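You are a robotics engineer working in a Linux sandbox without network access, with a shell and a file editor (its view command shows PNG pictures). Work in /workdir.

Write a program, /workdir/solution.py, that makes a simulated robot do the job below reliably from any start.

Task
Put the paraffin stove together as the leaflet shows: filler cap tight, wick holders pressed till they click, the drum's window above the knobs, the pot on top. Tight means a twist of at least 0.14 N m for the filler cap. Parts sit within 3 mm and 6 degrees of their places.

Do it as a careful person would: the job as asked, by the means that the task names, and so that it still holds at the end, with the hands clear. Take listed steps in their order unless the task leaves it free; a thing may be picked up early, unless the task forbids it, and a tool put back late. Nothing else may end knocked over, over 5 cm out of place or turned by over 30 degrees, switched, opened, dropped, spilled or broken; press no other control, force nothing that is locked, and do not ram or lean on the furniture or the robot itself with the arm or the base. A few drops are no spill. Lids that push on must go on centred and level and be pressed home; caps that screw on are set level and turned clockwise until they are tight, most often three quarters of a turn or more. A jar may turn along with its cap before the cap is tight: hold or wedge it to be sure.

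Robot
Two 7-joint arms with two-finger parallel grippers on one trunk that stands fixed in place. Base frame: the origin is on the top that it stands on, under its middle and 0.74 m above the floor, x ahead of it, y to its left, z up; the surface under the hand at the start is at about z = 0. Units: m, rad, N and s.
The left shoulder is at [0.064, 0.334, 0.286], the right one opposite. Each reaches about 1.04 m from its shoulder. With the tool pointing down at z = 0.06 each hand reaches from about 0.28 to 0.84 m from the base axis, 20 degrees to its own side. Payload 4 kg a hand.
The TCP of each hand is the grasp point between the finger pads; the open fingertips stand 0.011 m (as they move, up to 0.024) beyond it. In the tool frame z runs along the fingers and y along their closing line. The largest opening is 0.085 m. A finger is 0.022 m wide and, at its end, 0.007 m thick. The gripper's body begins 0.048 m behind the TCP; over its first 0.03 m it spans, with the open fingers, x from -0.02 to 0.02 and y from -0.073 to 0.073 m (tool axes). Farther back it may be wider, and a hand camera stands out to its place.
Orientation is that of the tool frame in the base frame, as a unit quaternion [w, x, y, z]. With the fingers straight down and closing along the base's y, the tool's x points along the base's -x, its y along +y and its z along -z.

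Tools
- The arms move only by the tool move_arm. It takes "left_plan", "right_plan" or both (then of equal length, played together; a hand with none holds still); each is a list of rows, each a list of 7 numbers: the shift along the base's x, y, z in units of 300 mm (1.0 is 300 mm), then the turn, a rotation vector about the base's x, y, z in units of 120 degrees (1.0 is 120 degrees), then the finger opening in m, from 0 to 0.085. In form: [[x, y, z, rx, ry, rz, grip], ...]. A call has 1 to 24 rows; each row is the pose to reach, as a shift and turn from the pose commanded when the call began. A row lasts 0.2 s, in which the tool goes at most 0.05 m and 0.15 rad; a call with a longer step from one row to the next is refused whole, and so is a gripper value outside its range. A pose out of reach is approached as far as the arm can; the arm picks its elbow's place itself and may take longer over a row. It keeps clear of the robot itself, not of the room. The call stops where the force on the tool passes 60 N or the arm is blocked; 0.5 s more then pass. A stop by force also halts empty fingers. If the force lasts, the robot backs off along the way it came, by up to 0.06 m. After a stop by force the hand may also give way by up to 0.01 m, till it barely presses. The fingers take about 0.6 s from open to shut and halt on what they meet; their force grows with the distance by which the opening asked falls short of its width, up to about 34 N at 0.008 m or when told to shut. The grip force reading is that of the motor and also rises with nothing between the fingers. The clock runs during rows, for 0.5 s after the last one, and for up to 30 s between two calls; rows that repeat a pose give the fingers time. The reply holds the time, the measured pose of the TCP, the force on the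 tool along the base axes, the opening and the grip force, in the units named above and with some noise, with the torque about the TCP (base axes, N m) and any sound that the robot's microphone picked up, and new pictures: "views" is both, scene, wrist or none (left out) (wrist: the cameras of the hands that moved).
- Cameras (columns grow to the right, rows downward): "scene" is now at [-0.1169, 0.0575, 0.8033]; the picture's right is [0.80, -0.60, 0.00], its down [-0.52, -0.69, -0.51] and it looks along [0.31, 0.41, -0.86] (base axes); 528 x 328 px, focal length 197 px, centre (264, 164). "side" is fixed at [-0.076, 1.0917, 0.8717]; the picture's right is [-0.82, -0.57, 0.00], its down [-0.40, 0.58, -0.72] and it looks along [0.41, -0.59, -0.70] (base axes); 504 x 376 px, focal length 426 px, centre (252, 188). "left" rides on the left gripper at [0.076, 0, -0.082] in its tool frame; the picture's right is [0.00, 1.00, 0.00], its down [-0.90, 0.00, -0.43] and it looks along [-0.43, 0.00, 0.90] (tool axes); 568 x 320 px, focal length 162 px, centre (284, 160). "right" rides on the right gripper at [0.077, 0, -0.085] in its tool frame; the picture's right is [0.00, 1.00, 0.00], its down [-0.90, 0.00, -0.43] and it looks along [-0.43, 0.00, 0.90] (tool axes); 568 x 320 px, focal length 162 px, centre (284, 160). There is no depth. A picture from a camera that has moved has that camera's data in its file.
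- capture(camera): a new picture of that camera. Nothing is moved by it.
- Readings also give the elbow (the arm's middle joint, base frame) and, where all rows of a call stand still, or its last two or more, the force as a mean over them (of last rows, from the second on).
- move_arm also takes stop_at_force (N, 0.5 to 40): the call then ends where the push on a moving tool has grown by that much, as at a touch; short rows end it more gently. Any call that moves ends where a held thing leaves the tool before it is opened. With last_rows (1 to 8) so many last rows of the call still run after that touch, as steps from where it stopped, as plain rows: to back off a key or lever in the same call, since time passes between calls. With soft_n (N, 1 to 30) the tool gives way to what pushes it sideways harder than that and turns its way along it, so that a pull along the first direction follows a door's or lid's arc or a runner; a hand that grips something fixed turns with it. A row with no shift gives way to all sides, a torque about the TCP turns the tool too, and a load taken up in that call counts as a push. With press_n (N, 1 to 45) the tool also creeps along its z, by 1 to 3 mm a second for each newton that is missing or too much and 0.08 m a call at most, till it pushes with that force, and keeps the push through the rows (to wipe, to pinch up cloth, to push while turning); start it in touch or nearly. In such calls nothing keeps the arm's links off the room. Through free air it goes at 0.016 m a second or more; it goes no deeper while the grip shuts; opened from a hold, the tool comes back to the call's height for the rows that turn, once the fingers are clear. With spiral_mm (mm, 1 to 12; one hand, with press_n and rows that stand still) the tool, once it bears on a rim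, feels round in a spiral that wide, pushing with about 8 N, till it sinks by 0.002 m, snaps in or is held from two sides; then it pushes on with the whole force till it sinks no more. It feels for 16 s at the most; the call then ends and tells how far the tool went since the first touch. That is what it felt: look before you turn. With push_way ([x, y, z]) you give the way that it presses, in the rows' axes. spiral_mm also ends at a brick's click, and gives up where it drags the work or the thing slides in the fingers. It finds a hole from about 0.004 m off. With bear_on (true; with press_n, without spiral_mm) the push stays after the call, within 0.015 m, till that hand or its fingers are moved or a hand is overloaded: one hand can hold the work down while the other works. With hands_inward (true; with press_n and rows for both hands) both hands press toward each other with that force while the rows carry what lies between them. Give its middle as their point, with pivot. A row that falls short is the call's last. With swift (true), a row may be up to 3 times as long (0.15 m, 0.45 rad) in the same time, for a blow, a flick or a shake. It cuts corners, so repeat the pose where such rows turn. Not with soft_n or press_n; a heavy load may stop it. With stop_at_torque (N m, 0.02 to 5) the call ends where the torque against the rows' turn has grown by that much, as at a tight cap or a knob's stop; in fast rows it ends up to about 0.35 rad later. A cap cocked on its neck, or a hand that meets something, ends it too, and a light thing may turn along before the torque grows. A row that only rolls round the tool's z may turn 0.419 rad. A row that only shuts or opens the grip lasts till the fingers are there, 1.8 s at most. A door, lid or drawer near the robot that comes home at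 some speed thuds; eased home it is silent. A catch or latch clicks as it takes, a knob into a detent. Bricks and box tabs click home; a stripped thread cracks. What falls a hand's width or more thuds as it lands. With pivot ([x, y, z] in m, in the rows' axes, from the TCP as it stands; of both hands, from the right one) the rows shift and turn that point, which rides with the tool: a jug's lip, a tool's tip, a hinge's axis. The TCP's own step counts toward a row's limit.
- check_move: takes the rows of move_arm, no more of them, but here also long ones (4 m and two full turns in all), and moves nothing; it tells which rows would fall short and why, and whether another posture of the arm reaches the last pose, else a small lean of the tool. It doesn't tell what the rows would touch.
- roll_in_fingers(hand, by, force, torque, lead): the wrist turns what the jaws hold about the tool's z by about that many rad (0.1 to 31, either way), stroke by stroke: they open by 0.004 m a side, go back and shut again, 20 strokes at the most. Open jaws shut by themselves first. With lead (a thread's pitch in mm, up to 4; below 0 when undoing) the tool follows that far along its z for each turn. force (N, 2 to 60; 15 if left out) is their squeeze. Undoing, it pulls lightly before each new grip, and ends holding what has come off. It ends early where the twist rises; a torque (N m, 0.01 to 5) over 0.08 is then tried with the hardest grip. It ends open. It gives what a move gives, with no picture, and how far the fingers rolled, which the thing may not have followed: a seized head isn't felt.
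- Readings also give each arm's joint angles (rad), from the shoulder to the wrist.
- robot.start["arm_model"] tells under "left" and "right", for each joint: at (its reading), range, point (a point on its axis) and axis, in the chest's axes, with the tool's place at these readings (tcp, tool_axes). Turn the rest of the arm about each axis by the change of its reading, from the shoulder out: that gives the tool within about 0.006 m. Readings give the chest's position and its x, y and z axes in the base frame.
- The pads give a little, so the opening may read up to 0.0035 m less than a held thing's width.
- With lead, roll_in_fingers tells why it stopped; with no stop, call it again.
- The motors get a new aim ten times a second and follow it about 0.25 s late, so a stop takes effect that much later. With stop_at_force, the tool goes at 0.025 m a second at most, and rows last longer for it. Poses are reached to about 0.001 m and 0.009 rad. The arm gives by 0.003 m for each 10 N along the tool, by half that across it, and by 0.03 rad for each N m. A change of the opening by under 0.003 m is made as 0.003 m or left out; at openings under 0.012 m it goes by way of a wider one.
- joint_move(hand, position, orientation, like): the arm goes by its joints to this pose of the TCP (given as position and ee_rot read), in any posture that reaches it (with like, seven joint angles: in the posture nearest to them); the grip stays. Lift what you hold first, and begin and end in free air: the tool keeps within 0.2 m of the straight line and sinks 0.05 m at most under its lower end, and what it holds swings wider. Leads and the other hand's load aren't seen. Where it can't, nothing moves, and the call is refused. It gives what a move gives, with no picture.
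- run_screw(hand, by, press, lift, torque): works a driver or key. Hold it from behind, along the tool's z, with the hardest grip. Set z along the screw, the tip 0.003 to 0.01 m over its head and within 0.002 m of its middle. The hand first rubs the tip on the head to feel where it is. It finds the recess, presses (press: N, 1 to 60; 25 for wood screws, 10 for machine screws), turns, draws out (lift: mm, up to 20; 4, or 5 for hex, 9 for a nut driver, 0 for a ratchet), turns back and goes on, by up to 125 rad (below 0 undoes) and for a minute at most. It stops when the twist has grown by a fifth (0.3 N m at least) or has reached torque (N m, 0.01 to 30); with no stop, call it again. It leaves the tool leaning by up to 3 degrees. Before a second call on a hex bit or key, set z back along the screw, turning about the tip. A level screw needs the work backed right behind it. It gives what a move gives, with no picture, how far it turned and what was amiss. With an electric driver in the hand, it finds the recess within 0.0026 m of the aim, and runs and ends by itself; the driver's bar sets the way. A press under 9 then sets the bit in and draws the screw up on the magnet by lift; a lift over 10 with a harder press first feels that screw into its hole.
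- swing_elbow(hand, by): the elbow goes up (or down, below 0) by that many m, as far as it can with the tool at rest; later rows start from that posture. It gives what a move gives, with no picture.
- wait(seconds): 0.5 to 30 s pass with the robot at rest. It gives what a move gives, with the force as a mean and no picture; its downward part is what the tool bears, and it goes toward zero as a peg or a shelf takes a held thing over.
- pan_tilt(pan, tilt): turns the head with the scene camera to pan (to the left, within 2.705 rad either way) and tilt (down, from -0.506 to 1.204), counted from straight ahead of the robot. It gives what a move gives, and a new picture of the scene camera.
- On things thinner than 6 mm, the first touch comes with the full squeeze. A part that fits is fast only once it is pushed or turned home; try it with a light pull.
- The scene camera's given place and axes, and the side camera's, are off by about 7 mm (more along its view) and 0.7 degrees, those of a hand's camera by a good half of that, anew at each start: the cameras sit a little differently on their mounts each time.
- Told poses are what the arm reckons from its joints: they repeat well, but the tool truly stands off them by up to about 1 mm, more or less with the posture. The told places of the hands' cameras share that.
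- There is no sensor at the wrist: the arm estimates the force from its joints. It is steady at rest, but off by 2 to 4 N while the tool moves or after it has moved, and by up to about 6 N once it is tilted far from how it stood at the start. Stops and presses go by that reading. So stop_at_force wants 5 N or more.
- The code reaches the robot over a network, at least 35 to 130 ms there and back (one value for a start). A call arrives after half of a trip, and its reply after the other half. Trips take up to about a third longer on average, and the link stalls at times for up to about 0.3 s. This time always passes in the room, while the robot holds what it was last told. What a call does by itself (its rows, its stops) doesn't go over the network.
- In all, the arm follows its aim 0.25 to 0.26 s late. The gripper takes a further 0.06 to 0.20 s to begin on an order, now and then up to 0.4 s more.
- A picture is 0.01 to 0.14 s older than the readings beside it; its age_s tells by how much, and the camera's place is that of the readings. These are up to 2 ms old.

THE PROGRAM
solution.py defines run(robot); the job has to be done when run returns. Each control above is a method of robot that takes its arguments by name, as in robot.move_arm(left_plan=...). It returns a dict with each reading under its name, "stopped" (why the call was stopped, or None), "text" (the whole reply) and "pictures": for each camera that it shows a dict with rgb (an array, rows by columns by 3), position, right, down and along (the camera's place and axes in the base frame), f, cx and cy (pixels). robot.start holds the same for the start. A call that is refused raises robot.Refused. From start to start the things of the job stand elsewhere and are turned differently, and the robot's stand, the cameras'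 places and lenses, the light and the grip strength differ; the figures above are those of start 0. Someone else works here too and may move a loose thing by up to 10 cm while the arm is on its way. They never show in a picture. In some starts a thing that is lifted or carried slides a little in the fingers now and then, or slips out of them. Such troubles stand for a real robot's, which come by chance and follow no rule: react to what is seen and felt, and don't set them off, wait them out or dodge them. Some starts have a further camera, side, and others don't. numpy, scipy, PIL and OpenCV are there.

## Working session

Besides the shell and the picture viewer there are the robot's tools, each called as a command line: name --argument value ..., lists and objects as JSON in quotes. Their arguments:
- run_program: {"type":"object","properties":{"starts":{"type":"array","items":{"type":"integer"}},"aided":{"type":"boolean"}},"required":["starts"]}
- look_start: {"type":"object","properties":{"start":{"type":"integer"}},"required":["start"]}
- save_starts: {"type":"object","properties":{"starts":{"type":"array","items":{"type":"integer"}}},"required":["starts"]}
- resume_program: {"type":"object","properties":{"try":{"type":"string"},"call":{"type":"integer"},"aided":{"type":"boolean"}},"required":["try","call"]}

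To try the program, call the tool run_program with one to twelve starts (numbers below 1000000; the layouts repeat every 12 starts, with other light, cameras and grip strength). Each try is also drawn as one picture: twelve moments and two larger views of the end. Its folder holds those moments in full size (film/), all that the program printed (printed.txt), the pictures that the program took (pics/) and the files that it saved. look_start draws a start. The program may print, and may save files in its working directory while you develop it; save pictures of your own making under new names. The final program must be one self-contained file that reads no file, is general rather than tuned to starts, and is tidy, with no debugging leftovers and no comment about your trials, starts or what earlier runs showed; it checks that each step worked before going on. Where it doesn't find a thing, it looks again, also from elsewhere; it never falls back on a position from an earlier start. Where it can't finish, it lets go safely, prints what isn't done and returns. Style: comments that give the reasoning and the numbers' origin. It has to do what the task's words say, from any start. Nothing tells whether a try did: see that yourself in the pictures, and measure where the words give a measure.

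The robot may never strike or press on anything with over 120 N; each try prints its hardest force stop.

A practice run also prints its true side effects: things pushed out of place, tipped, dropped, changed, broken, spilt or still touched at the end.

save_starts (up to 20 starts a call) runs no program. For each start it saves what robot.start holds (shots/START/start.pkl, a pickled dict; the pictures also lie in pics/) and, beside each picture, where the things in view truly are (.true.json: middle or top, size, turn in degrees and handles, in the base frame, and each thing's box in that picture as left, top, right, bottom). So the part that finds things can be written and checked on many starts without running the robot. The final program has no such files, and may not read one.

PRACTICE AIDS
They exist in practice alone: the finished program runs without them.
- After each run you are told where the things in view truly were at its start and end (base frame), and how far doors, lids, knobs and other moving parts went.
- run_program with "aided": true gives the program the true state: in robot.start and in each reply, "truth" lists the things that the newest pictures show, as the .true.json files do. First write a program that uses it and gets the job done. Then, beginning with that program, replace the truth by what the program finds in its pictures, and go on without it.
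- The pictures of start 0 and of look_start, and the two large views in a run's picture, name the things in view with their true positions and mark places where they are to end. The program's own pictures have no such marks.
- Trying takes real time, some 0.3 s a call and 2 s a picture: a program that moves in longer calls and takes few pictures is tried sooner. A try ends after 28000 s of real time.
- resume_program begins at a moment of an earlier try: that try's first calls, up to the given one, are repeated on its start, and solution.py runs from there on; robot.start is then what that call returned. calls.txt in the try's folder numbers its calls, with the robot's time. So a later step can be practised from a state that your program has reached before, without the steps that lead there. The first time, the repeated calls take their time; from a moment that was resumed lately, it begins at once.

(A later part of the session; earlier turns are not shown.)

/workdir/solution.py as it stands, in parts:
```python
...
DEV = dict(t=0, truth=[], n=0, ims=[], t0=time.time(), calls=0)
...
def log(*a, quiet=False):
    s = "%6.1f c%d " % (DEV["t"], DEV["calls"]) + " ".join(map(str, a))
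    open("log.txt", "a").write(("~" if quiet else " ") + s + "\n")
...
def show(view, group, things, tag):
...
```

run_program --starts '[67,70,71,74,76]' --aided true

```text
start 67: the program ran to its end; ended at 677 s after 399 calls; force stops 0; side effects: none; picture: runs/028_start67/film.png
truly, at the start (base frame, m): stove tank middle [0.242, 0.008, 0.039], turned -63.0 degrees; flame cap middle [0.269, -0.23, 0.034], turned -94.0 degrees; flame cap middle [0.264, -0.3, 0.034], turned -94.0 degrees; flame cap middle [0.259, -0.369, 0.034], turned -94.0 degrees; stove drum middle [0.351, 0.409, 0.061], turned -36.0 degrees; pot grate middle [0.221, 0.295, 0.017], turned -86.0 degrees; stone dizi pot middle [0.361, -0.349, 0.06], turned -94.0 degrees; wick holder middle [0.194, -0.225, 0.024], turned -94.0 degrees; wick holder middle [0.189, -0.294, 0.024], turned -94.0 degrees; wick holder middle [0.184, -0.364, 0.024], turned -94.0 degrees; filler cap middle [0.215, -0.424, 0.017], turned -94.0 degrees; stove leaflet middle [0.624, -0.072, 0.133], turned -90.0 degrees; right stove tray middle [0.317, -0.327, 0.007], turned -94.0 degrees; yellow t-shirt middle [0.151, -0.609, 0.033], its own corners (two of the hem, then the upper outer ends) [[0.087, -0.604, 0.001], [0.125, -0.614, 0.001], [0.176, -0.702, 0.001], [0.101, -0.53, 0.001]], the middle of its top edge [0.248, -0.625, 0.002], 22% lying open
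truly, at the end (base frame, m): stove tank middle [0.243, 0.008, 0.039], turned -63.0 degrees; flame cap middle [0.267, 0.058, 0.083], turned -77.0 degrees; flame cap middle [0.203, 0.061, 0.083], turned -78.0 degrees; flame cap middle [0.233, 0.004, 0.083], turned -87.0 degrees; stove drum middle [0.235, 0.041, 0.105], turned -62.0 degrees; pot grate middle [0.234, 0.042, 0.162], turned -123.0 degrees; stone dizi pot middle [0.234, 0.041, 0.227], turned -34.0 degrees; wick holder middle [0.267, 0.058, 0.068], turned -96.0 degrees; wick holder middle [0.203, 0.061, 0.068], turned -87.0 degrees; wick holder middle [0.232, 0.004, 0.068], turned 121.0 degrees; filler cap middle [0.292, -0.071, 0.073], turned 174.0 degrees; yellow t-shirt middle [0.151, -0.609, 0.033], its own corners (two of the hem, then the upper outer ends) [[0.087, -0.604, 0.001], [0.125, -0.614, 0.001], [0.176, -0.702, 0.001], [0.101, -0.53, 0.001]], the middle of its top edge [0.248, -0.625, 0.002], 22% lying open
Trying again: the left hand did not get where it was sent (it fell short).
Trying again: the pot sits 4.9 mm and 0 degrees off.
The stove is together.

start 70: the program ran to its end; ended at 623 s after 369 calls; force stops 0; side effects: none; picture: runs/028_start70/film.png
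truly, at the start (base frame, m): stove tank middle [0.241, 0.466, 0.039], turned -94.0 degrees; flame cap middle [0.254, 0.218, 0.034], turned -89.0 degrees; flame cap middle [0.255, 0.149, 0.034], turned -89.0 degrees; flame cap middle [0.256, 0.079, 0.034], turned -89.0 degrees; stove drum middle [0.357, 0.849, 0.061], turned -47.0 degrees; pot grate middle [0.208, 0.762, 0.017], turned -97.0 degrees; stone dizi pot middle [0.356, 0.108, 0.06], turned -89.0 degrees; wick holder middle [0.179, 0.217, 0.024], turned -89.0 degrees; wick holder middle [0.18, 0.148, 0.024], turned -89.0 degrees; wick holder middle [0.181, 0.078, 0.024], turned -89.0 degrees; filler cap middle [0.217, 0.021, 0.017], turned -89.0 degrees; stove leaflet middle [0.632, 0.4, 0.133], turned -92.0 degrees; right stove tray middle [0.31, 0.126, 0.007], turned -89.0 degrees; left stove tray middle [0.304, 0.802, 0.007], turned -97.0 degrees; yellow t-shirt middle [0.151, -0.159, 0.033], its own corners (two of the hem, then the upper outer ends) [[0.087, -0.154, 0.001], [0.125, -0.164, 0.001], [0.176, -0.252, 0.001], [0.101, -0.08, 0.001]], the middle of its top edge [0.248, -0.175, 0.002], 22% lying open
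truly, at the end (base frame, m): stove tank middle [0.24, 0.466, 0.039], turned -95.0 degrees; flame cap middle [0.229, 0.468, 0.083], turned -25.0 degrees; flame cap middle [0.234, 0.532, 0.083], turned 5.0 degrees; flame cap middle [0.286, 0.496, 0.083], turned -4.0 degrees; stove drum middle [0.251, 0.499, 0.105], turned -95.0 degrees; pot grate middle [0.251, 0.499, 0.162], turned -155.0 degrees; stone dizi pot middle [0.251, 0.499, 0.227], turned -15.0 degrees; wick holder middle [0.229, 0.468, 0.068], turned -15.0 degrees; wick holder middle [0.234, 0.532, 0.068], turned 66.0 degrees; wick holder middle [0.287, 0.495, 0.068], turned 33.0 degrees; filler cap middle [0.239, 0.372, 0.073], turned 166.0 degrees; left stove tray middle [0.304, 0.802, 0.007], turned -97.0 degrees; folded red t-shirt middle [0.101, -0.54, 0.01], turned -91.0 degrees
The stove is together.

start 71: the program ran to its end; ended at 626 s after 353 calls; force stops 0; side effects: none; picture: runs/028_start71/film.png
truly, at the start (base frame, m): stove tank middle [0.261, 0.121, 0.039], turned -82.0 degrees; flame cap middle [0.264, -0.135, 0.034], turned -96.0 degrees; flame cap middle [0.257, -0.205, 0.034], turned -96.0 degrees; flame cap middle [0.25, -0.274, 0.034], turned -96.0 degrees; stove drum middle [0.412, 0.484, 0.061], turned -46.0 degrees; pot grate middle [0.264, 0.395, 0.017], turned -96.0 degrees; stone dizi pot middle [0.352, -0.256, 0.06], turned -96.0 degrees; wick holder middle [0.189, -0.128, 0.024], turned -96.0 degrees; wick holder middle [0.182, -0.198, 0.024], turned -96.0 degrees; wick holder middle [0.176, -0.267, 0.024], turned -96.0 degrees; filler cap middle [0.205, -0.328, 0.017], turned -96.0 degrees; stove leaflet middle [0.614, 0.05,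 0.133], turned -90.0 degrees; right stove tray middle [0.309, -0.233, 0.007], turned -96.0 degrees
truly, at the end (base frame, m): stove tank middle [0.261, 0.121, 0.039], turned -82.0 degrees; flame cap middle [0.3, 0.16, 0.083], turned -67.0 degrees; flame cap middle [0.241, 0.183, 0.083], turned -68.0 degrees; flame cap middle [0.25, 0.121, 0.083], turned -87.0 degrees; stove drum middle [0.264, 0.154, 0.105], turned -81.0 degrees; pot grate middle [0.264, 0.155, 0.162], turned -142.0 degrees; stone dizi pot middle [0.264, 0.155, 0.227], turned -77.0 degrees; wick holder middle [0.241, 0.184, 0.068], turned 3.0 degrees; wick holder middle [0.3, 0.16, 0.068], turned -47.0 degrees; wick holder middle [0.25, 0.12, 0.068], turned 178.0 degrees; filler cap middle [0.282, 0.03, 0.073], turned 104.0 degrees; yellow t-shirt middle [0.152, -0.509, 0.033], its own corners (two of the hem, then the upper outer ends) [[0.087, -0.504, 0.001], [0.125, -0.513, 0.001], [0.176, -0.602, 0.001], [0.102, -0.43, 0.001]], the middle of its top edge [0.248, -0.525, 0.002], 22% lying open; folded red t-shirt middle [0.101, -0.89, 0.01], turned -91.0 degrees
The stove is together.

start 74: the program ran to its end; ended at 621 s after 343 calls; force stops 0; side effects: none; picture: runs/028_start74/film.png
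truly, at the start (base frame, m): stove tank middle [0.266, 0.004, 0.039], turned -106.0 degrees; flame cap middle [0.273, -0.226, 0.034], turned -92.0 degrees; flame cap middle [0.27, -0.295, 0.034], turned -92.0 degrees; flame cap middle [0.268, -0.365, 0.034], turned -92.0 degrees; stove drum middle [0.378, 0.405, 0.061], turned -44.0 degrees; pot grate middle [0.232, 0.313, 0.017], turned -94.0 degrees; stone dizi pot middle [0.369, -0.341, 0.06], turned -92.0 degrees; wick holder middle [0.198, -0.223, 0.024], turned -92.0 degrees; wick holder middle [0.196, -0.293, 0.024], turned -92.0 degrees; wick holder middle [0.193, -0.362, 0.024], turned -92.0 degrees; filler cap middle [0.226, -0.421, 0.017], turned -92.0 degrees; stove leaflet middle [0.629, -0.036, 0.133], turned -90.0 degrees; right stove tray middle [0.325, -0.32, 0.007], turned -92.0 degrees; yellow t-shirt middle [0.152, -0.609, 0.033], its own corners (two of the hem, then the upper outer ends) [[0.087, -0.604, 0.001], [0.125, -0.613, 0.001], [0.176, -0.702, 0.001], [0.102, -0.53, 0.001]], the middle of its top edge [0.248, -0.625, 0.002], 22% lying open
truly, at the end (base frame, m): stove tank middle [0.265, 0.004, 0.039], turned -107.0 degrees; flame cap middle [0.274, 0.069, 0.083], turned -70.0 degrees; flame cap middle [0.318, 0.023, 0.083], turned -70.0 degrees; flame cap middle [0.255, 0.007, 0.083], turned -139.0 degrees; stove drum middle [0.282, 0.032, 0.105], turned -109.0 degrees; pot grate middle [0.283, 0.032, 0.162], turned -106.0 degrees; stone dizi pot middle [0.282, 0.031, 0.227], turned -28.0 degrees; wick holder middle [0.317, 0.022, 0.068], turned -128.0 degrees; wick holder middle [0.273, 0.069, 0.068], turned -113.0 degrees; wick holder middle [0.255, 0.008, 0.068], turned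 90.0 degrees; filler cap middle [0.246, -0.088, 0.073], turned -179.0 degrees; yellow t-shirt middle [0.152, -0.609, 0.033], its own corners (two of the hem, then the upper outer ends) [[0.087, -0.604, 0.001], [0.125, -0.613, 0.001], [0.176, -0.702, 0.001], [0.102, -0.53, 0.001]], the middle of its top edge [0.248, -0.625, 0.002], 22% lying open
The stove is together.

start 76: the program ran to its end; ended at 615 s after 335 calls; force stops 0; side effects: none; picture: runs/028_start76/film.png
truly, at the start (base frame, m): stove tank middle [0.51, 0.004, 0.039], turned 169.0 degrees; flame cap middle [0.294, 0.035, 0.034], turned -179.0 degrees; flame cap middle [0.224, 0.034, 0.034], turned -179.0 degrees; flame cap middle [0.155, 0.032, 0.034], turned -179.0 degrees; stove drum middle [0.884, -0.12, 0.061], turned -143.0 degrees; pot grate middle [0.814, 0.038, 0.017], turned 167.0 degrees; stone dizi pot middle [0.185, -0.067, 0.06], turned -179.0 degrees; wick holder middle [0.293, 0.11, 0.024], turned -179.0 degrees; wick holder middle [0.223, 0.108, 0.024], turned -179.0 degrees; wick holder middle [0.153, 0.107, 0.024], turned -179.0 degrees; filler cap middle [0.096, 0.071, 0.017], turned -179.0 degrees; stove leaflet middle [0.41, -0.328, 0.133], turned -180.0 degrees; right stove tray middle [0.202, -0.022, 0.007], turned -179.0 degrees
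truly, at the end (base frame, m): stove tank middle [0.51, 0.004, 0.039], turned 169.0 degrees; flame cap middle [0.534, -0.046, 0.083], turned 151.0 degrees; flame cap middle [0.575, 0.002, 0.083], turned 151.0 degrees; flame cap middle [0.514, 0.015, 0.083], turned 144.0 degrees; stove drum middle [0.542, -0.008, 0.105], turned 169.0 degrees; pot grate middle [0.543, -0.007, 0.162], turned 170.0 degrees; stone dizi pot middle [0.541, -0.007, 0.227], turned 148.0 degrees; wick holder middle [0.534, -0.046, 0.068], turned 152.0 degrees; wick holder middle [0.513, 0.015, 0.068], turned 177.0 degrees; wick holder middle [0.576, 0.003, 0.068], turned 136.0 degrees; filler cap middle [0.417, 0.014, 0.073], turned -29.0 degrees
The stove is together.
```

```bash
cd /workdir; for s in 67 70 71 74 76; do echo "--- $s"; grep -E " turn -?[0-9]+ [0-9]+ " runs/028_start$s/log.txt | tail -3 | sed -E 's/ +/ /g; s/ T\[.*//' | cut -c1-140; done; echo; grep -E "pot|hold|TROUBLE" runs/028_start67/log.txt | grep -v "  plan\|pic\|found" | tail -22 | sed -E 's/ +/ /g; s/\[ /[/g' | cut -c1-160
```

```text
--- 67
~ 222.8 c111 turn 120 813 False (-0.14, [0.03], 0.05) -0.02 yaw -99.0 z 0.063
 235.0 c118 turn 80 893 True (-0.04, [-0.19], 0.02) -0.21 yaw -179.0 z 0.062
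 244.9 c128 turn 20 913 False (0.03, [0.23, 0.27, 0.31, 0.56, 0.44], -0.09) 0.53 yaw 174.0 z 0.062
--- 70
~ 271.4 c152 turn 90 877 False (-0.01, [0.11], 0.05) 0.06 yaw -172.0 z 0.062
 280.1 c158 turn 39 916 True (0.17, [-0.14], 0.07) -0.31 yaw 167.0 z 0.062
 291.5 c169 turn 20 936 False (0.17, [0.54, 0.29, 0.34, 0.48, 0.32], 0.02) 0.37 yaw 166.0 z 0.062
--- 71
 249.8 c122 turn 42 883 True (0.07, [-0.17], -0.04) -0.24 yaw 121.0 z 0.062
 260.7 c132 turn 20 903 False (0.1, [0.15, 0.26, 0.2, 0.25, -0.02], -0.16) 0.16 yaw 104.0 z 0.062
 272.2 c143 turn 20 923 False (-0.01, [0.16, 0.44, 0.48, 0.55, 0.24], -0.01) 0.56 yaw 104.0 z 0.062
--- 74
~ 227.8 c105 turn 120 841 False (-0.14, [-0.05], -0.07) 0.02 yaw -118.0 z 0.062
 236.9 c111 turn 54 895 True (-0.1, [-0.31], -0.09) -0.22 yaw -173.0 z 0.062
 248.0 c122 turn 20 915 False (-0.07, [0.14, 0.19, 0.32, 0.45, 0.27], -0.04) 0.49 yaw -179.0 z 0.062
--- 76
~ 232.4 c105 turn 120 839 False (-0.08, [-0.09], -0.07) -0.02 yaw 33.0 z 0.062
 243.1 c111 turn 60 900 True (-0.12, [-0.21], -0.02) -0.19 yaw -27.0 z 0.062
 254.1 c121 turn 20 920 False (-0.08, [0.16, 0.13, 0.07, 0.23, 0.11], -0.09) 0.31 yaw -29.0 z 0.062

~ 599.2 c336 hold [0.97, 0.85] [0. -0. 0.] [-0. 0. 0.] T[-0.3 -0.7 0.2] yaw 0.4 L[0.6 0.2 16.6]
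~ 604.0 c340 plan pot right 0.0 lean 0
~ 609.9 c343 track pot [0.36 -0.349 0.006] moved [-0.2 -0.2] 0.97 T[-0.6 0.3 0. ]
~ 611.7 c345 track pot [0.36 -0.349 0.006] moved [-0.4 -0.1] 0.94 T[-1. 0.2 0. ]
~ 614.7 c347 track pot [0.36 -0.349 0.006] moved [0.3 0.2] 0.87 T[-0.7 0.4 0. ]
 623.1 c351 hold [0.27, 0.42, 0.8] [1.1 0.1 7.2] [0.1 0.2 0. ] T[-0.2 0.2 0.5] L[-0.7 0.6 48.1]
~ 625.3 c354 hold [0.93, 0.81] [0. 0. 0.] [0. -0. -0.] T[0.2 -0.1 0.1] L[-0.6 0.1 47.7]
 628.8 c358 hold [0.33, 0.57, 0.78] [0.8 -2.4 4.1] [1.5 0.5 0. ] T[0.7 -0.2 0.7] tilt 1 L[-0.5 -1.5 52.4]
~ 632.6 c362 hold [0.92, 0.8] [-0. -0. 0.] [0. -0. -0.] T[0.1 -0.4 0.5] L[0. -1.1 52.2]
~ 637.0 c367 hold [0.9, 0.78] [0. -0. 0.] [0. 0. 0.] T[0.3 -0.1 0.3] L[-0.3 -1. 52. ]
~ 640.8 c370 down pot left 0.3 off [-1. 0.2]
 643.4 c373 inspect pot [-3.3 -3.9] turn 0.0 0.86 T[-0.3 -0.9 -0. ]
 645.6 c375 inspect pot [-3.3 -3.6] turn 0.0 0.81 T[-0.5 -0.5 -0. ]
 645.6 c376 TROUBLE the pot sits 4.9 mm and 0 degrees off T[-0.5 -0.5 -0. ]
~ 645.6 c376 plan pot right 0.0 lean 0
~ 649.0 c379 track pot [0.23 0.042 0.173] moved [0.5 -0.4] 0.86 T[-0.1 -0.9 -0. ]
~ 650.8 c381 track pot [0.23 0.042 0.173] moved [-0. 0.3] 0.83 T[-0.1 -0.6 -0. ]
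~ 653.8 c383 track pot [0.23 0.042 0.173] moved [-0.2 -0.3] 0.84 T[-0.3 -0.9 -0. ]
~ 659.0 c387 hold [0.86, 0.85] [0. 0. 0.] [-0. 0. -0.] T[-0. -0.1 0.2] L[0.2 0.2 40.4]
~ 662.7 c391 hold [0.81, 0.81] [-0.3 0.1 0. ] [-0.1 0.2 0. ] T[0. -1. 0.] L[0.5 -0.2 40.2]
~ 665.6 c393 down pot left 0.0 off [-0.1 -0.2]
~ 668.1 c396 inspect pot [0.2 0. ] turn 0.0 0.85 T[0.2 -0.2 -0. ]
```

```bash
cd /workdir && cat build.sh && ./build.sh final && awk 'length>120' solution.py; grep -c "DEV\|log(\|show(\|open(" solution.py; wc solution.py; python3 -m pyflakes solution.py 2>&1 | head; python3 -c "import solution"
```

```text
#!/bin/bash
# build.sh dev | final
cd /workdir
if [ "$1" = dev ]; then cat src/a_vision.py src/b_arm.py src/c_job.py src/d_dev.py > solution.py
else cat src/a_vision.py src/b_arm.py src/c_job.py | grep -v '#DEV$' > solution.py; fi
python3 -m py_compile solution.py && wc -l solution.py
1718 solution.py
0
 1718 11586 88276 solution.py
python3.13: No module named pyflakes
```

```bash
cd /workdir && sed -n 1,330p solution.py
```

```text
"""Puts the paraffin stove together in the leaflet's order.

Every thing has a model of its edges.  A hand's camera fits these models to
its pictures: on the trays, in the fingers and on the stove.  A planner picks
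the hand, turn and lean that reach a part and its seat without touching
anything else.  Each step is checked before the next: the grip by the fingers'
opening, the seat by its height and by a picture, a wick holder by its click
and the filler cap by the twist that it bears.

Units are m, rad and N; poses are 4 x 4 matrices.
"""
from contextlib import suppress

import cv2
import numpy as np
from scipy.ndimage import distance_transform_edt
from scipy.optimize import least_squares
from scipy.spatial.transform import Rotation

UP = np.array([0.0, 0.0, 1.0])
rad = np.radians
norm = np.linalg.norm


class Trouble(Exception):
    """A step did not work; the text says what was seen or felt."""


# ---------------------------------------------------------------- poses

def pose(place=(0, 0, 0), turn=(0, 0, 0)):
    """The pose at a place, turned by a rotation vector."""
    T = np.eye(4)
    T[:3, :3] = cv2.Rodrigues(np.array(turn, float))[0]
    T[:3, 3] = place
    return T


def upright(place, yaw=0.0):
    return pose(place, (0, 0, yaw))


def inv(T):
    return np.linalg.inv(T)


def apply(T, points):
    return points @ T[:3, :3].T + T[:3, 3]


def yaw_of(T):
    return np.arctan2(T[1, 0] - T[0, 1], T[0, 0] + T[1, 1])


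def turn_of(T):
    return Rotation.from_matrix(T[:3, :3]).as_rotvec()


def wrap(angle, period=2 * np.pi):
    return (angle + period / 2) % period - period / 2


def radial(angle):
    """Level unit vectors at these angles from x."""
    angle = np.asarray(angle, float)
    return np.stack([np.cos(angle), np.sin(angle), 0 * angle], -1)


def unit(v):
    return v / np.maximum(norm(v, axis=-1, keepdims=True), 1e-12)


def best_of(options):
    """That one of the tuples whose first item is the greatest."""
    return max(options, key=lambda option: option[0])


def grid(*axes):
    """All combinations of the axes' values, one to a row."""
    return np.stack(np.meshgrid(*axes, indexing="ij"), -1).reshape(-1, len(axes))


def span(half, step):
    """Values a step apart from -half to half."""
    n = int(round(half / step))
    return np.arange(-n, n + 1) * step


# ---------------------------------------------------------------- shapes

# An edge's contrast: weights on (red, green, blue) whose sum is larger inside
# the edge than outside.  ANY is for edges whose sign depends on the light.
ANY = np.zeros(3)
LIGHT = np.array([0.58, 0.58, 0.58])
WHITE = np.array([0.3, 0.3, 0.9])
BRASS = np.array([1.0, 0.0, -0.6])      # against enamel, even in a highlight
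NO_BLUE = np.array([0.3, 0.0, -1.1])    # brass against tray and table
TEAL = np.array([-1.2, 0.3, 0.3])
FRAME = np.array([0.8, 0.0, -1.2])      # brass against cream; blind to the panes' edges beside it
PANE = np.array([-1.0, -0.3, 0.7])      # dark against brass; blind to the frame's edge


class Shape:
    """The edges and the bulk of a thing, in its own frame (origin at its foot).

    lathes: turned bodies as (x, y, bore, outline's contrast, [(r, z), ...]),
        the outer profile from the foot up.
    rings: level circles that show as edges, (x, y, r, z, contrast).
    lines: other edges, (points, outward directions, contrast, test); the test
        tells from the direction to the eye where a point shows.
    bulk: further upright tubes that hide things and are in the hand's way.
    """

    def __init__(self, lathes, rings, lines=(), bulk=()):
        self.lathes, self.rings, self.lines = lathes, rings, lines
        solids = list(bulk)
        for x, y, bore, _, profile in lathes:
            for (r0, z0), (r1, z1) in zip(profile, profile[1:]):
                n = 1 + int(abs(r1 - r0) / 0.003)
                r, z = np.linspace(r0, r1, n + 1), np.linspace(z0, z1, n + 1)
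                solids += [(x, y, bore, min(r[i:i + 2]), z[i], z[i + 1]) for i in range(n) if z1 > z0]
        self.solids = np.array(solids)      # upright tubes: x, y, inner r, outer r, foot, top
        self.radius = (norm(self.solids[:, :2], axis=1) + self.solids[:, 3]).max()
        self.height = self.solids[:, 5].max()

    def edges(self, eye, step):
        """Rows of (point, tangent, outward direction, contrast) as seen from the eye."""
        rows = [np.zeros((0, 12))]

        def add(point, tangent, out, contrast):
            rows.append(np.hstack(np.broadcast_arrays(point, tangent, out, contrast)))

        def circle(r):
            n = max(16, int(2 * np.pi * r / step))
            return radial(np.arange(n) * 2 * np.pi / n)

        for x, y, r, z, contrast in self.rings:
            out = circle(r)
            add([x, y, z] + r * out, np.cross(UP, out), out, contrast)
        for x, y, _, contrast, profile in self.lathes:
            if contrast is None:
                continue
            e = eye - [x, y, 0]
            below = (0.0, -1.0)
            for (r0, z0), (r1, z1) in zip(profile, profile[1:]):
                face = (z1 - z0, r0 - r1)   # the band's normal: outward and upward parts
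                # A corner of the profile is outline where one of its two faces looks at the eye.
                out = circle(r0)
                front = [nr * (out @ e - r0) + nz * (e[2] - z0) > 0 for nr, nz in (below, face)]
                out = out[front[0] != front[1]]
                add([x, y, z0] + r0 * out, np.cross(UP, out), out, contrast)
                below = face
                # The band itself is outline along the two lines where the view grazes it.
                cosine = (r0 - face[1] / max(face[0], 1e-9) * (e[2] - z0)) / max(norm(e[:2]), 1e-9)
                n = int((z1 - z0) / step + 0.5)
                if abs(cosine) < 0.9 and n:
                    t = (np.arange(n)[:, None] + 0.5) / n
                    for out in radial(np.arctan2(e[1], e[0]) + np.arccos(cosine) * np.array([-1, 1])):
                        along = (r1 - r0) * out + (z1 - z0) * UP
                        add([x, y, z0] + r0 * out + t * along, unit(along), out, contrast)
        for points, out, contrast, test in self.lines:
            keep = test(unit(eye - points), points, out) & (np.arange(len(points)) % max(1, round(step / 0.001)) == 0)
            add(points[keep], unit(np.gradient(points, axis=0))[keep], out[keep], contrast)
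        return np.vstack(rows)

    def hides(self, points, eye):
        """Which points have some of this body between them and the eye; its skin of 0.3 mm doesn't count."""
        x, y, inner, outer, foot, top = self.solids.T[:, :, None]
        ray = eye - points
        rise = np.where(np.abs(ray[:, 2]) < 1e-6, 1e-6, ray[:, 2])
        ends = (foot + 3e-4 - points[:, 2]) / rise, (top - 3e-4 - points[:, 2]) / rise
        t0, t1 = np.maximum(np.minimum(*ends), 0), np.minimum(np.maximum(*ends), 1)
        px, py = points[:, 0] - x, points[:, 1] - y
        nearest = -(px * ray[:, 0] + py * ray[:, 1]) / np.maximum((ray[:, :2] ** 2).sum(1), 1e-12)
        r0, r1, least = (np.hypot(px + t * ray[:, 0], py + t * ray[:, 1])
                         for t in (t0, t1, np.clip(nearest, t0, np.maximum(t0, t1))))
        return ((t1 > t0) & (least < outer - 3e-4) & (np.maximum(r0, r1) > inner + 3e-4)).any(0)

    def distance(self, points):
        """How far the points (of any array shape) lie outside this body."""
        best = np.full(points.shape[:-1], np.inf)
        for x, y, inner, outer, foot, top in self.solids:
            r = np.hypot(points[..., 0] - x, points[..., 1] - y)
            side = np.maximum(r - outer, inner - r) if inner else r - outer
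            level = np.maximum(points[..., 2] - top, foot - points[..., 2])
            outside = np.hypot(np.maximum(side, 0), np.maximum(level, 0))
            best = np.minimum(best, outside + np.minimum(np.maximum(side, level), 0))
        return best


def stretch(a, b):
    """Points a millimetre apart from a to b."""
    return np.linspace(a, b, int(norm(np.subtract(b, a)) / 0.001) + 2)


# The sizes of the things were measured on close pictures of them.  The wick tubes and the filler neck
# are given in the tank's frame; a tray's floor lies so high over the table.
TUBES = 0.037 * radial(rad([90, 210, 330]))
NECK = np.array([0.126, 0.0, 0.0])
TRAY_FLOOR = 0.006


def tank_shape(x0=-0.091, x1=0.157, half=0.0867, corner=0.035, top=0.0473):
    """Origin under the middle of the brass ring, x toward the filler neck, knobs at -y."""
    centres = np.array([[x1 - corner, half - corner, top], [x0 + corner, half - corner, top],
                        [x0 + corner, corner - half, top], [x1 - corner, corner - half, top]])
    points, outs = [], []
    for i, centre in enumerate(centres):
        arc = radial(rad(90 * i + np.linspace(1, 89, 46)))
        side = stretch(centre, centres[(i + 1) % 4])
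        outs += [arc, np.tile(radial(rad(90 * i + 90)), (len(side), 1))]
        points += [centre + corner * arc, side + corner * outs[-1]]
    # The top's border is a sharp edge only where the wall under it faces away.
    border = (np.vstack(points), np.vstack(outs), TEAL, lambda eye, _, out: (eye * out).sum(1) < -0.05)
    lathes = [(x, y, 0, None, [(0.010, 0.05), (0.010, 0.078)]) for x, y, _ in TUBES]
    lathes += [(0, 0, 0.062, None, [(0.0645, 0.05), (0.0645, 0.0605)]),
               (NECK[0], 0, 0, None, [(0.016, 0.05), (0.016, 0.0604), (0.010, 0.0604), (0.010, 0.072)])]
    rings = [(0, 0, 0.0645, 0.0605, BRASS), (0, 0, 0.062, 0.0605, -BRASS),
             (NECK[0], 0, 0.010, 0.072, BRASS), (NECK[0], 0, 0.016, 0.0604, BRASS)]
    rings += [(x, y, 0.010, 0.078, BRASS) for x, y, _ in TUBES]
    bulk = [(x, y, 0, corner, 0, top) for x, y, _ in centres]
    bulk += [(x, 0, 0, half, 0, top) for x in (x0 + half, x1 - half)]
    return Shape(lathes, rings, [border], bulk)


def drum_shape():
    """The window lies at -y: a brass frame round two dark panes, as (from, to, foot, top) on the wall."""
    def on_wall(a, b):
        s, z = stretch(a, b).T
        return 0.070 * radial(s / 0.070 - np.pi / 2) + z[:, None] * UP

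    def in_sight(eye, points, _):
        return (eye * unit(points * [1, 1, 0])).sum(1) > 0.1

    lines = []
    for left, right, low, high, contrast in ((-0.0255, 0.0255, 0.0294, 0.0695, FRAME),
                                             (-0.0212, -0.0015, 0.0336, 0.0651, PANE),
                                             (0.0015, 0.0212, 0.0336, 0.0651, PANE)):
        for sign, s, z in ((-1, left, low), (1, right, high)):
            side, level = on_wall((s, low), (s, high)), on_wall((left, z), (right, z))
            lines += [(side, sign * unit(np.cross(UP, side)), contrast, in_sight),
                      (level, np.tile(sign * UP, (len(level), 1)), contrast, in_sight)]
    return Shape([(0, 0, 0.0665, ANY, [(0.070, 0), (0.070, 0.110)])],
                 [(0, 0, 0.070, 0.110, LIGHT), (0, 0, 0.0665, 0.110, -LIGHT), (0, 0, 0.0665, 0, ANY)], lines)


def grate_shape(half=0.0036, hub=0.0187, inner=0.0568):
    """A ring whose lip sinks into the drum, and six spokes, one of them along x."""
    lines = []
    for k in range(6):
        for sign in (-1, 1):
            out = sign * radial(rad(60 * k + 90))
            points = stretch(0.024 * radial(rad(60 * k)), 0.050 * radial(rad(60 * k))) + half * out + 0.022 * UP
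            lines.append((points, np.tile(out, (len(points), 1)), ANY, lambda eye, *_: eye[:, 2] > 0))
    spokes = [(*(r * radial(rad(60 * k)))[:2], 0, half + 0.0005, 0.012, 0.022)
              for k in range(6) for r in np.arange(0.022, inner, 0.007)]
    return Shape([(0, 0, inner, None, [(0.064, 0), (0.064, 0.009), (0.072, 0.009), (0.072, 0.022)])],
                 [(0, 0, r, 0.022, ANY) for r in (0.072, inner, hub)],
                 lines, [(0, 0, 0, hub, 0.012, 0.022)] + spokes)


SHAPES = {
    "tank": tank_shape(),
    "wick holder": Shape(
        [(0, 0, 0.0117, NO_BLUE, [(0.0204, 0), (0.0204, 0.0048), (0.016, 0.007), (0.016, 0.030)]),
         (0, 0, 0.0117, None, [(0.0151, 0.030), (0.0151, 0.036)])],
        [(0, 0, 0.0151, 0.036, WHITE), (0, 0, 0.0117, 0.036, -WHITE)]),
    "filler cap": Shape(
        [(0, 0, 0, NO_BLUE, [(0.0164, 0), (0.0164, 0.0177), (0.0143, 0.021)])],
        [(0, 0, 0.0143, 0.021, ANY)]),
    "flame cap": Shape(
        [(0, 0, 0, ANY, [(0.0205, 0), (0.0205, 0.0543)])],
        [(0, 0, 0.0205, 0.0543, ANY), (0, 0, 0.0205, 0.046, -WHITE), (0, 0, 0.0205, 0.015, WHITE)]),   # a matt sleeve
    "drum": drum_shape(),
    "grate": grate_shape(),
    "pot": Shape(
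        [(0, 0, 0, ANY, [(0.0274, 0), (0.0365, 0.0143), (0.0388, 0.0335), (0.0342, 0.0538),
                         (0.0257, 0.0698), (0.0269, 0.0921)]),
         (0, 0, 0, None, [(0.0089, 0.0921), (0.0089, 0.108)])],
        [(0, 0, 0.0269, 0.0921, ANY), (0, 0, 0.0089, 0.108, ANY)]),
}
# A material that a thing must show on a circle (r, z); the edges of tank and drum are proof enough.
MARKS = {"wick holder": ("brass", 0.0185, 0.005), "filler cap": ("brass", 0.008, 0.021),
         "flame cap": ("grey", 0.012, 0.055), "grate": ("dark", 0.0645, 0.022), "pot": ("dark", 0.018, 0.092)}
# After what turn about its axis a thing looks the same; 0 for any.
PERIOD = {"tank": 2 * np.pi, "drum": 2 * np.pi, "grate": np.pi / 3}


def finger_tip(gap):
    """How far the fingertips stand beyond the TCP: they swing on links of 0.057 m."""
    return np.sqrt(0.057 ** 2 - (gap / 2 - 0.005) ** 2) - 0.032


def finger_boxes(gap):
    """The fingers, their links and the palm as boxes (low corner, high corner) in the tool frame.

    The sizes are the gripper's stated ones, filled in from how it shows in the pictures.
    """
    y, tip = gap / 2, finger_tip(gap)
    one = [((-0.011, y, tip - 0.038), (0.011, y + 0.008, tip)),
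           ((-0.0135, y, tip - 0.06), (0.0135, y + 0.026, tip - 0.036)),
           ((-0.02, min(y, 0.02), -0.10), (0.02, max(y + 0.033, 0.064), tip - 0.048))]
    other = [((a[0], -b[1], a[2]), (b[0], -a[1], b[2])) for a, b in one]
    return np.array(one + other + [((-0.0375, -0.043, -0.13), (0.0375, 0.043, -0.066))])


class Thing:
    """A thing in the room.  It stands free, or rides on a parent: a hand or the tank."""

    def __init__(self, kind, local, parent=None):
        self.kind, self.shape, self.local, self.parent = kind, SHAPES[kind], local, parent

    @property
    def pose(self):
        return self.local if self.parent is None else self.parent.pose @ self.local

    @pose.setter
    def pose(self, T):
        self.local = T if self.parent is None else inv(self.parent.pose) @ T

    @property
    def place(self):
        return self.pose[:3, 3]

    def attach(self, parent):
        T = self.pose
        self.parent = parent
        self.pose = T
```

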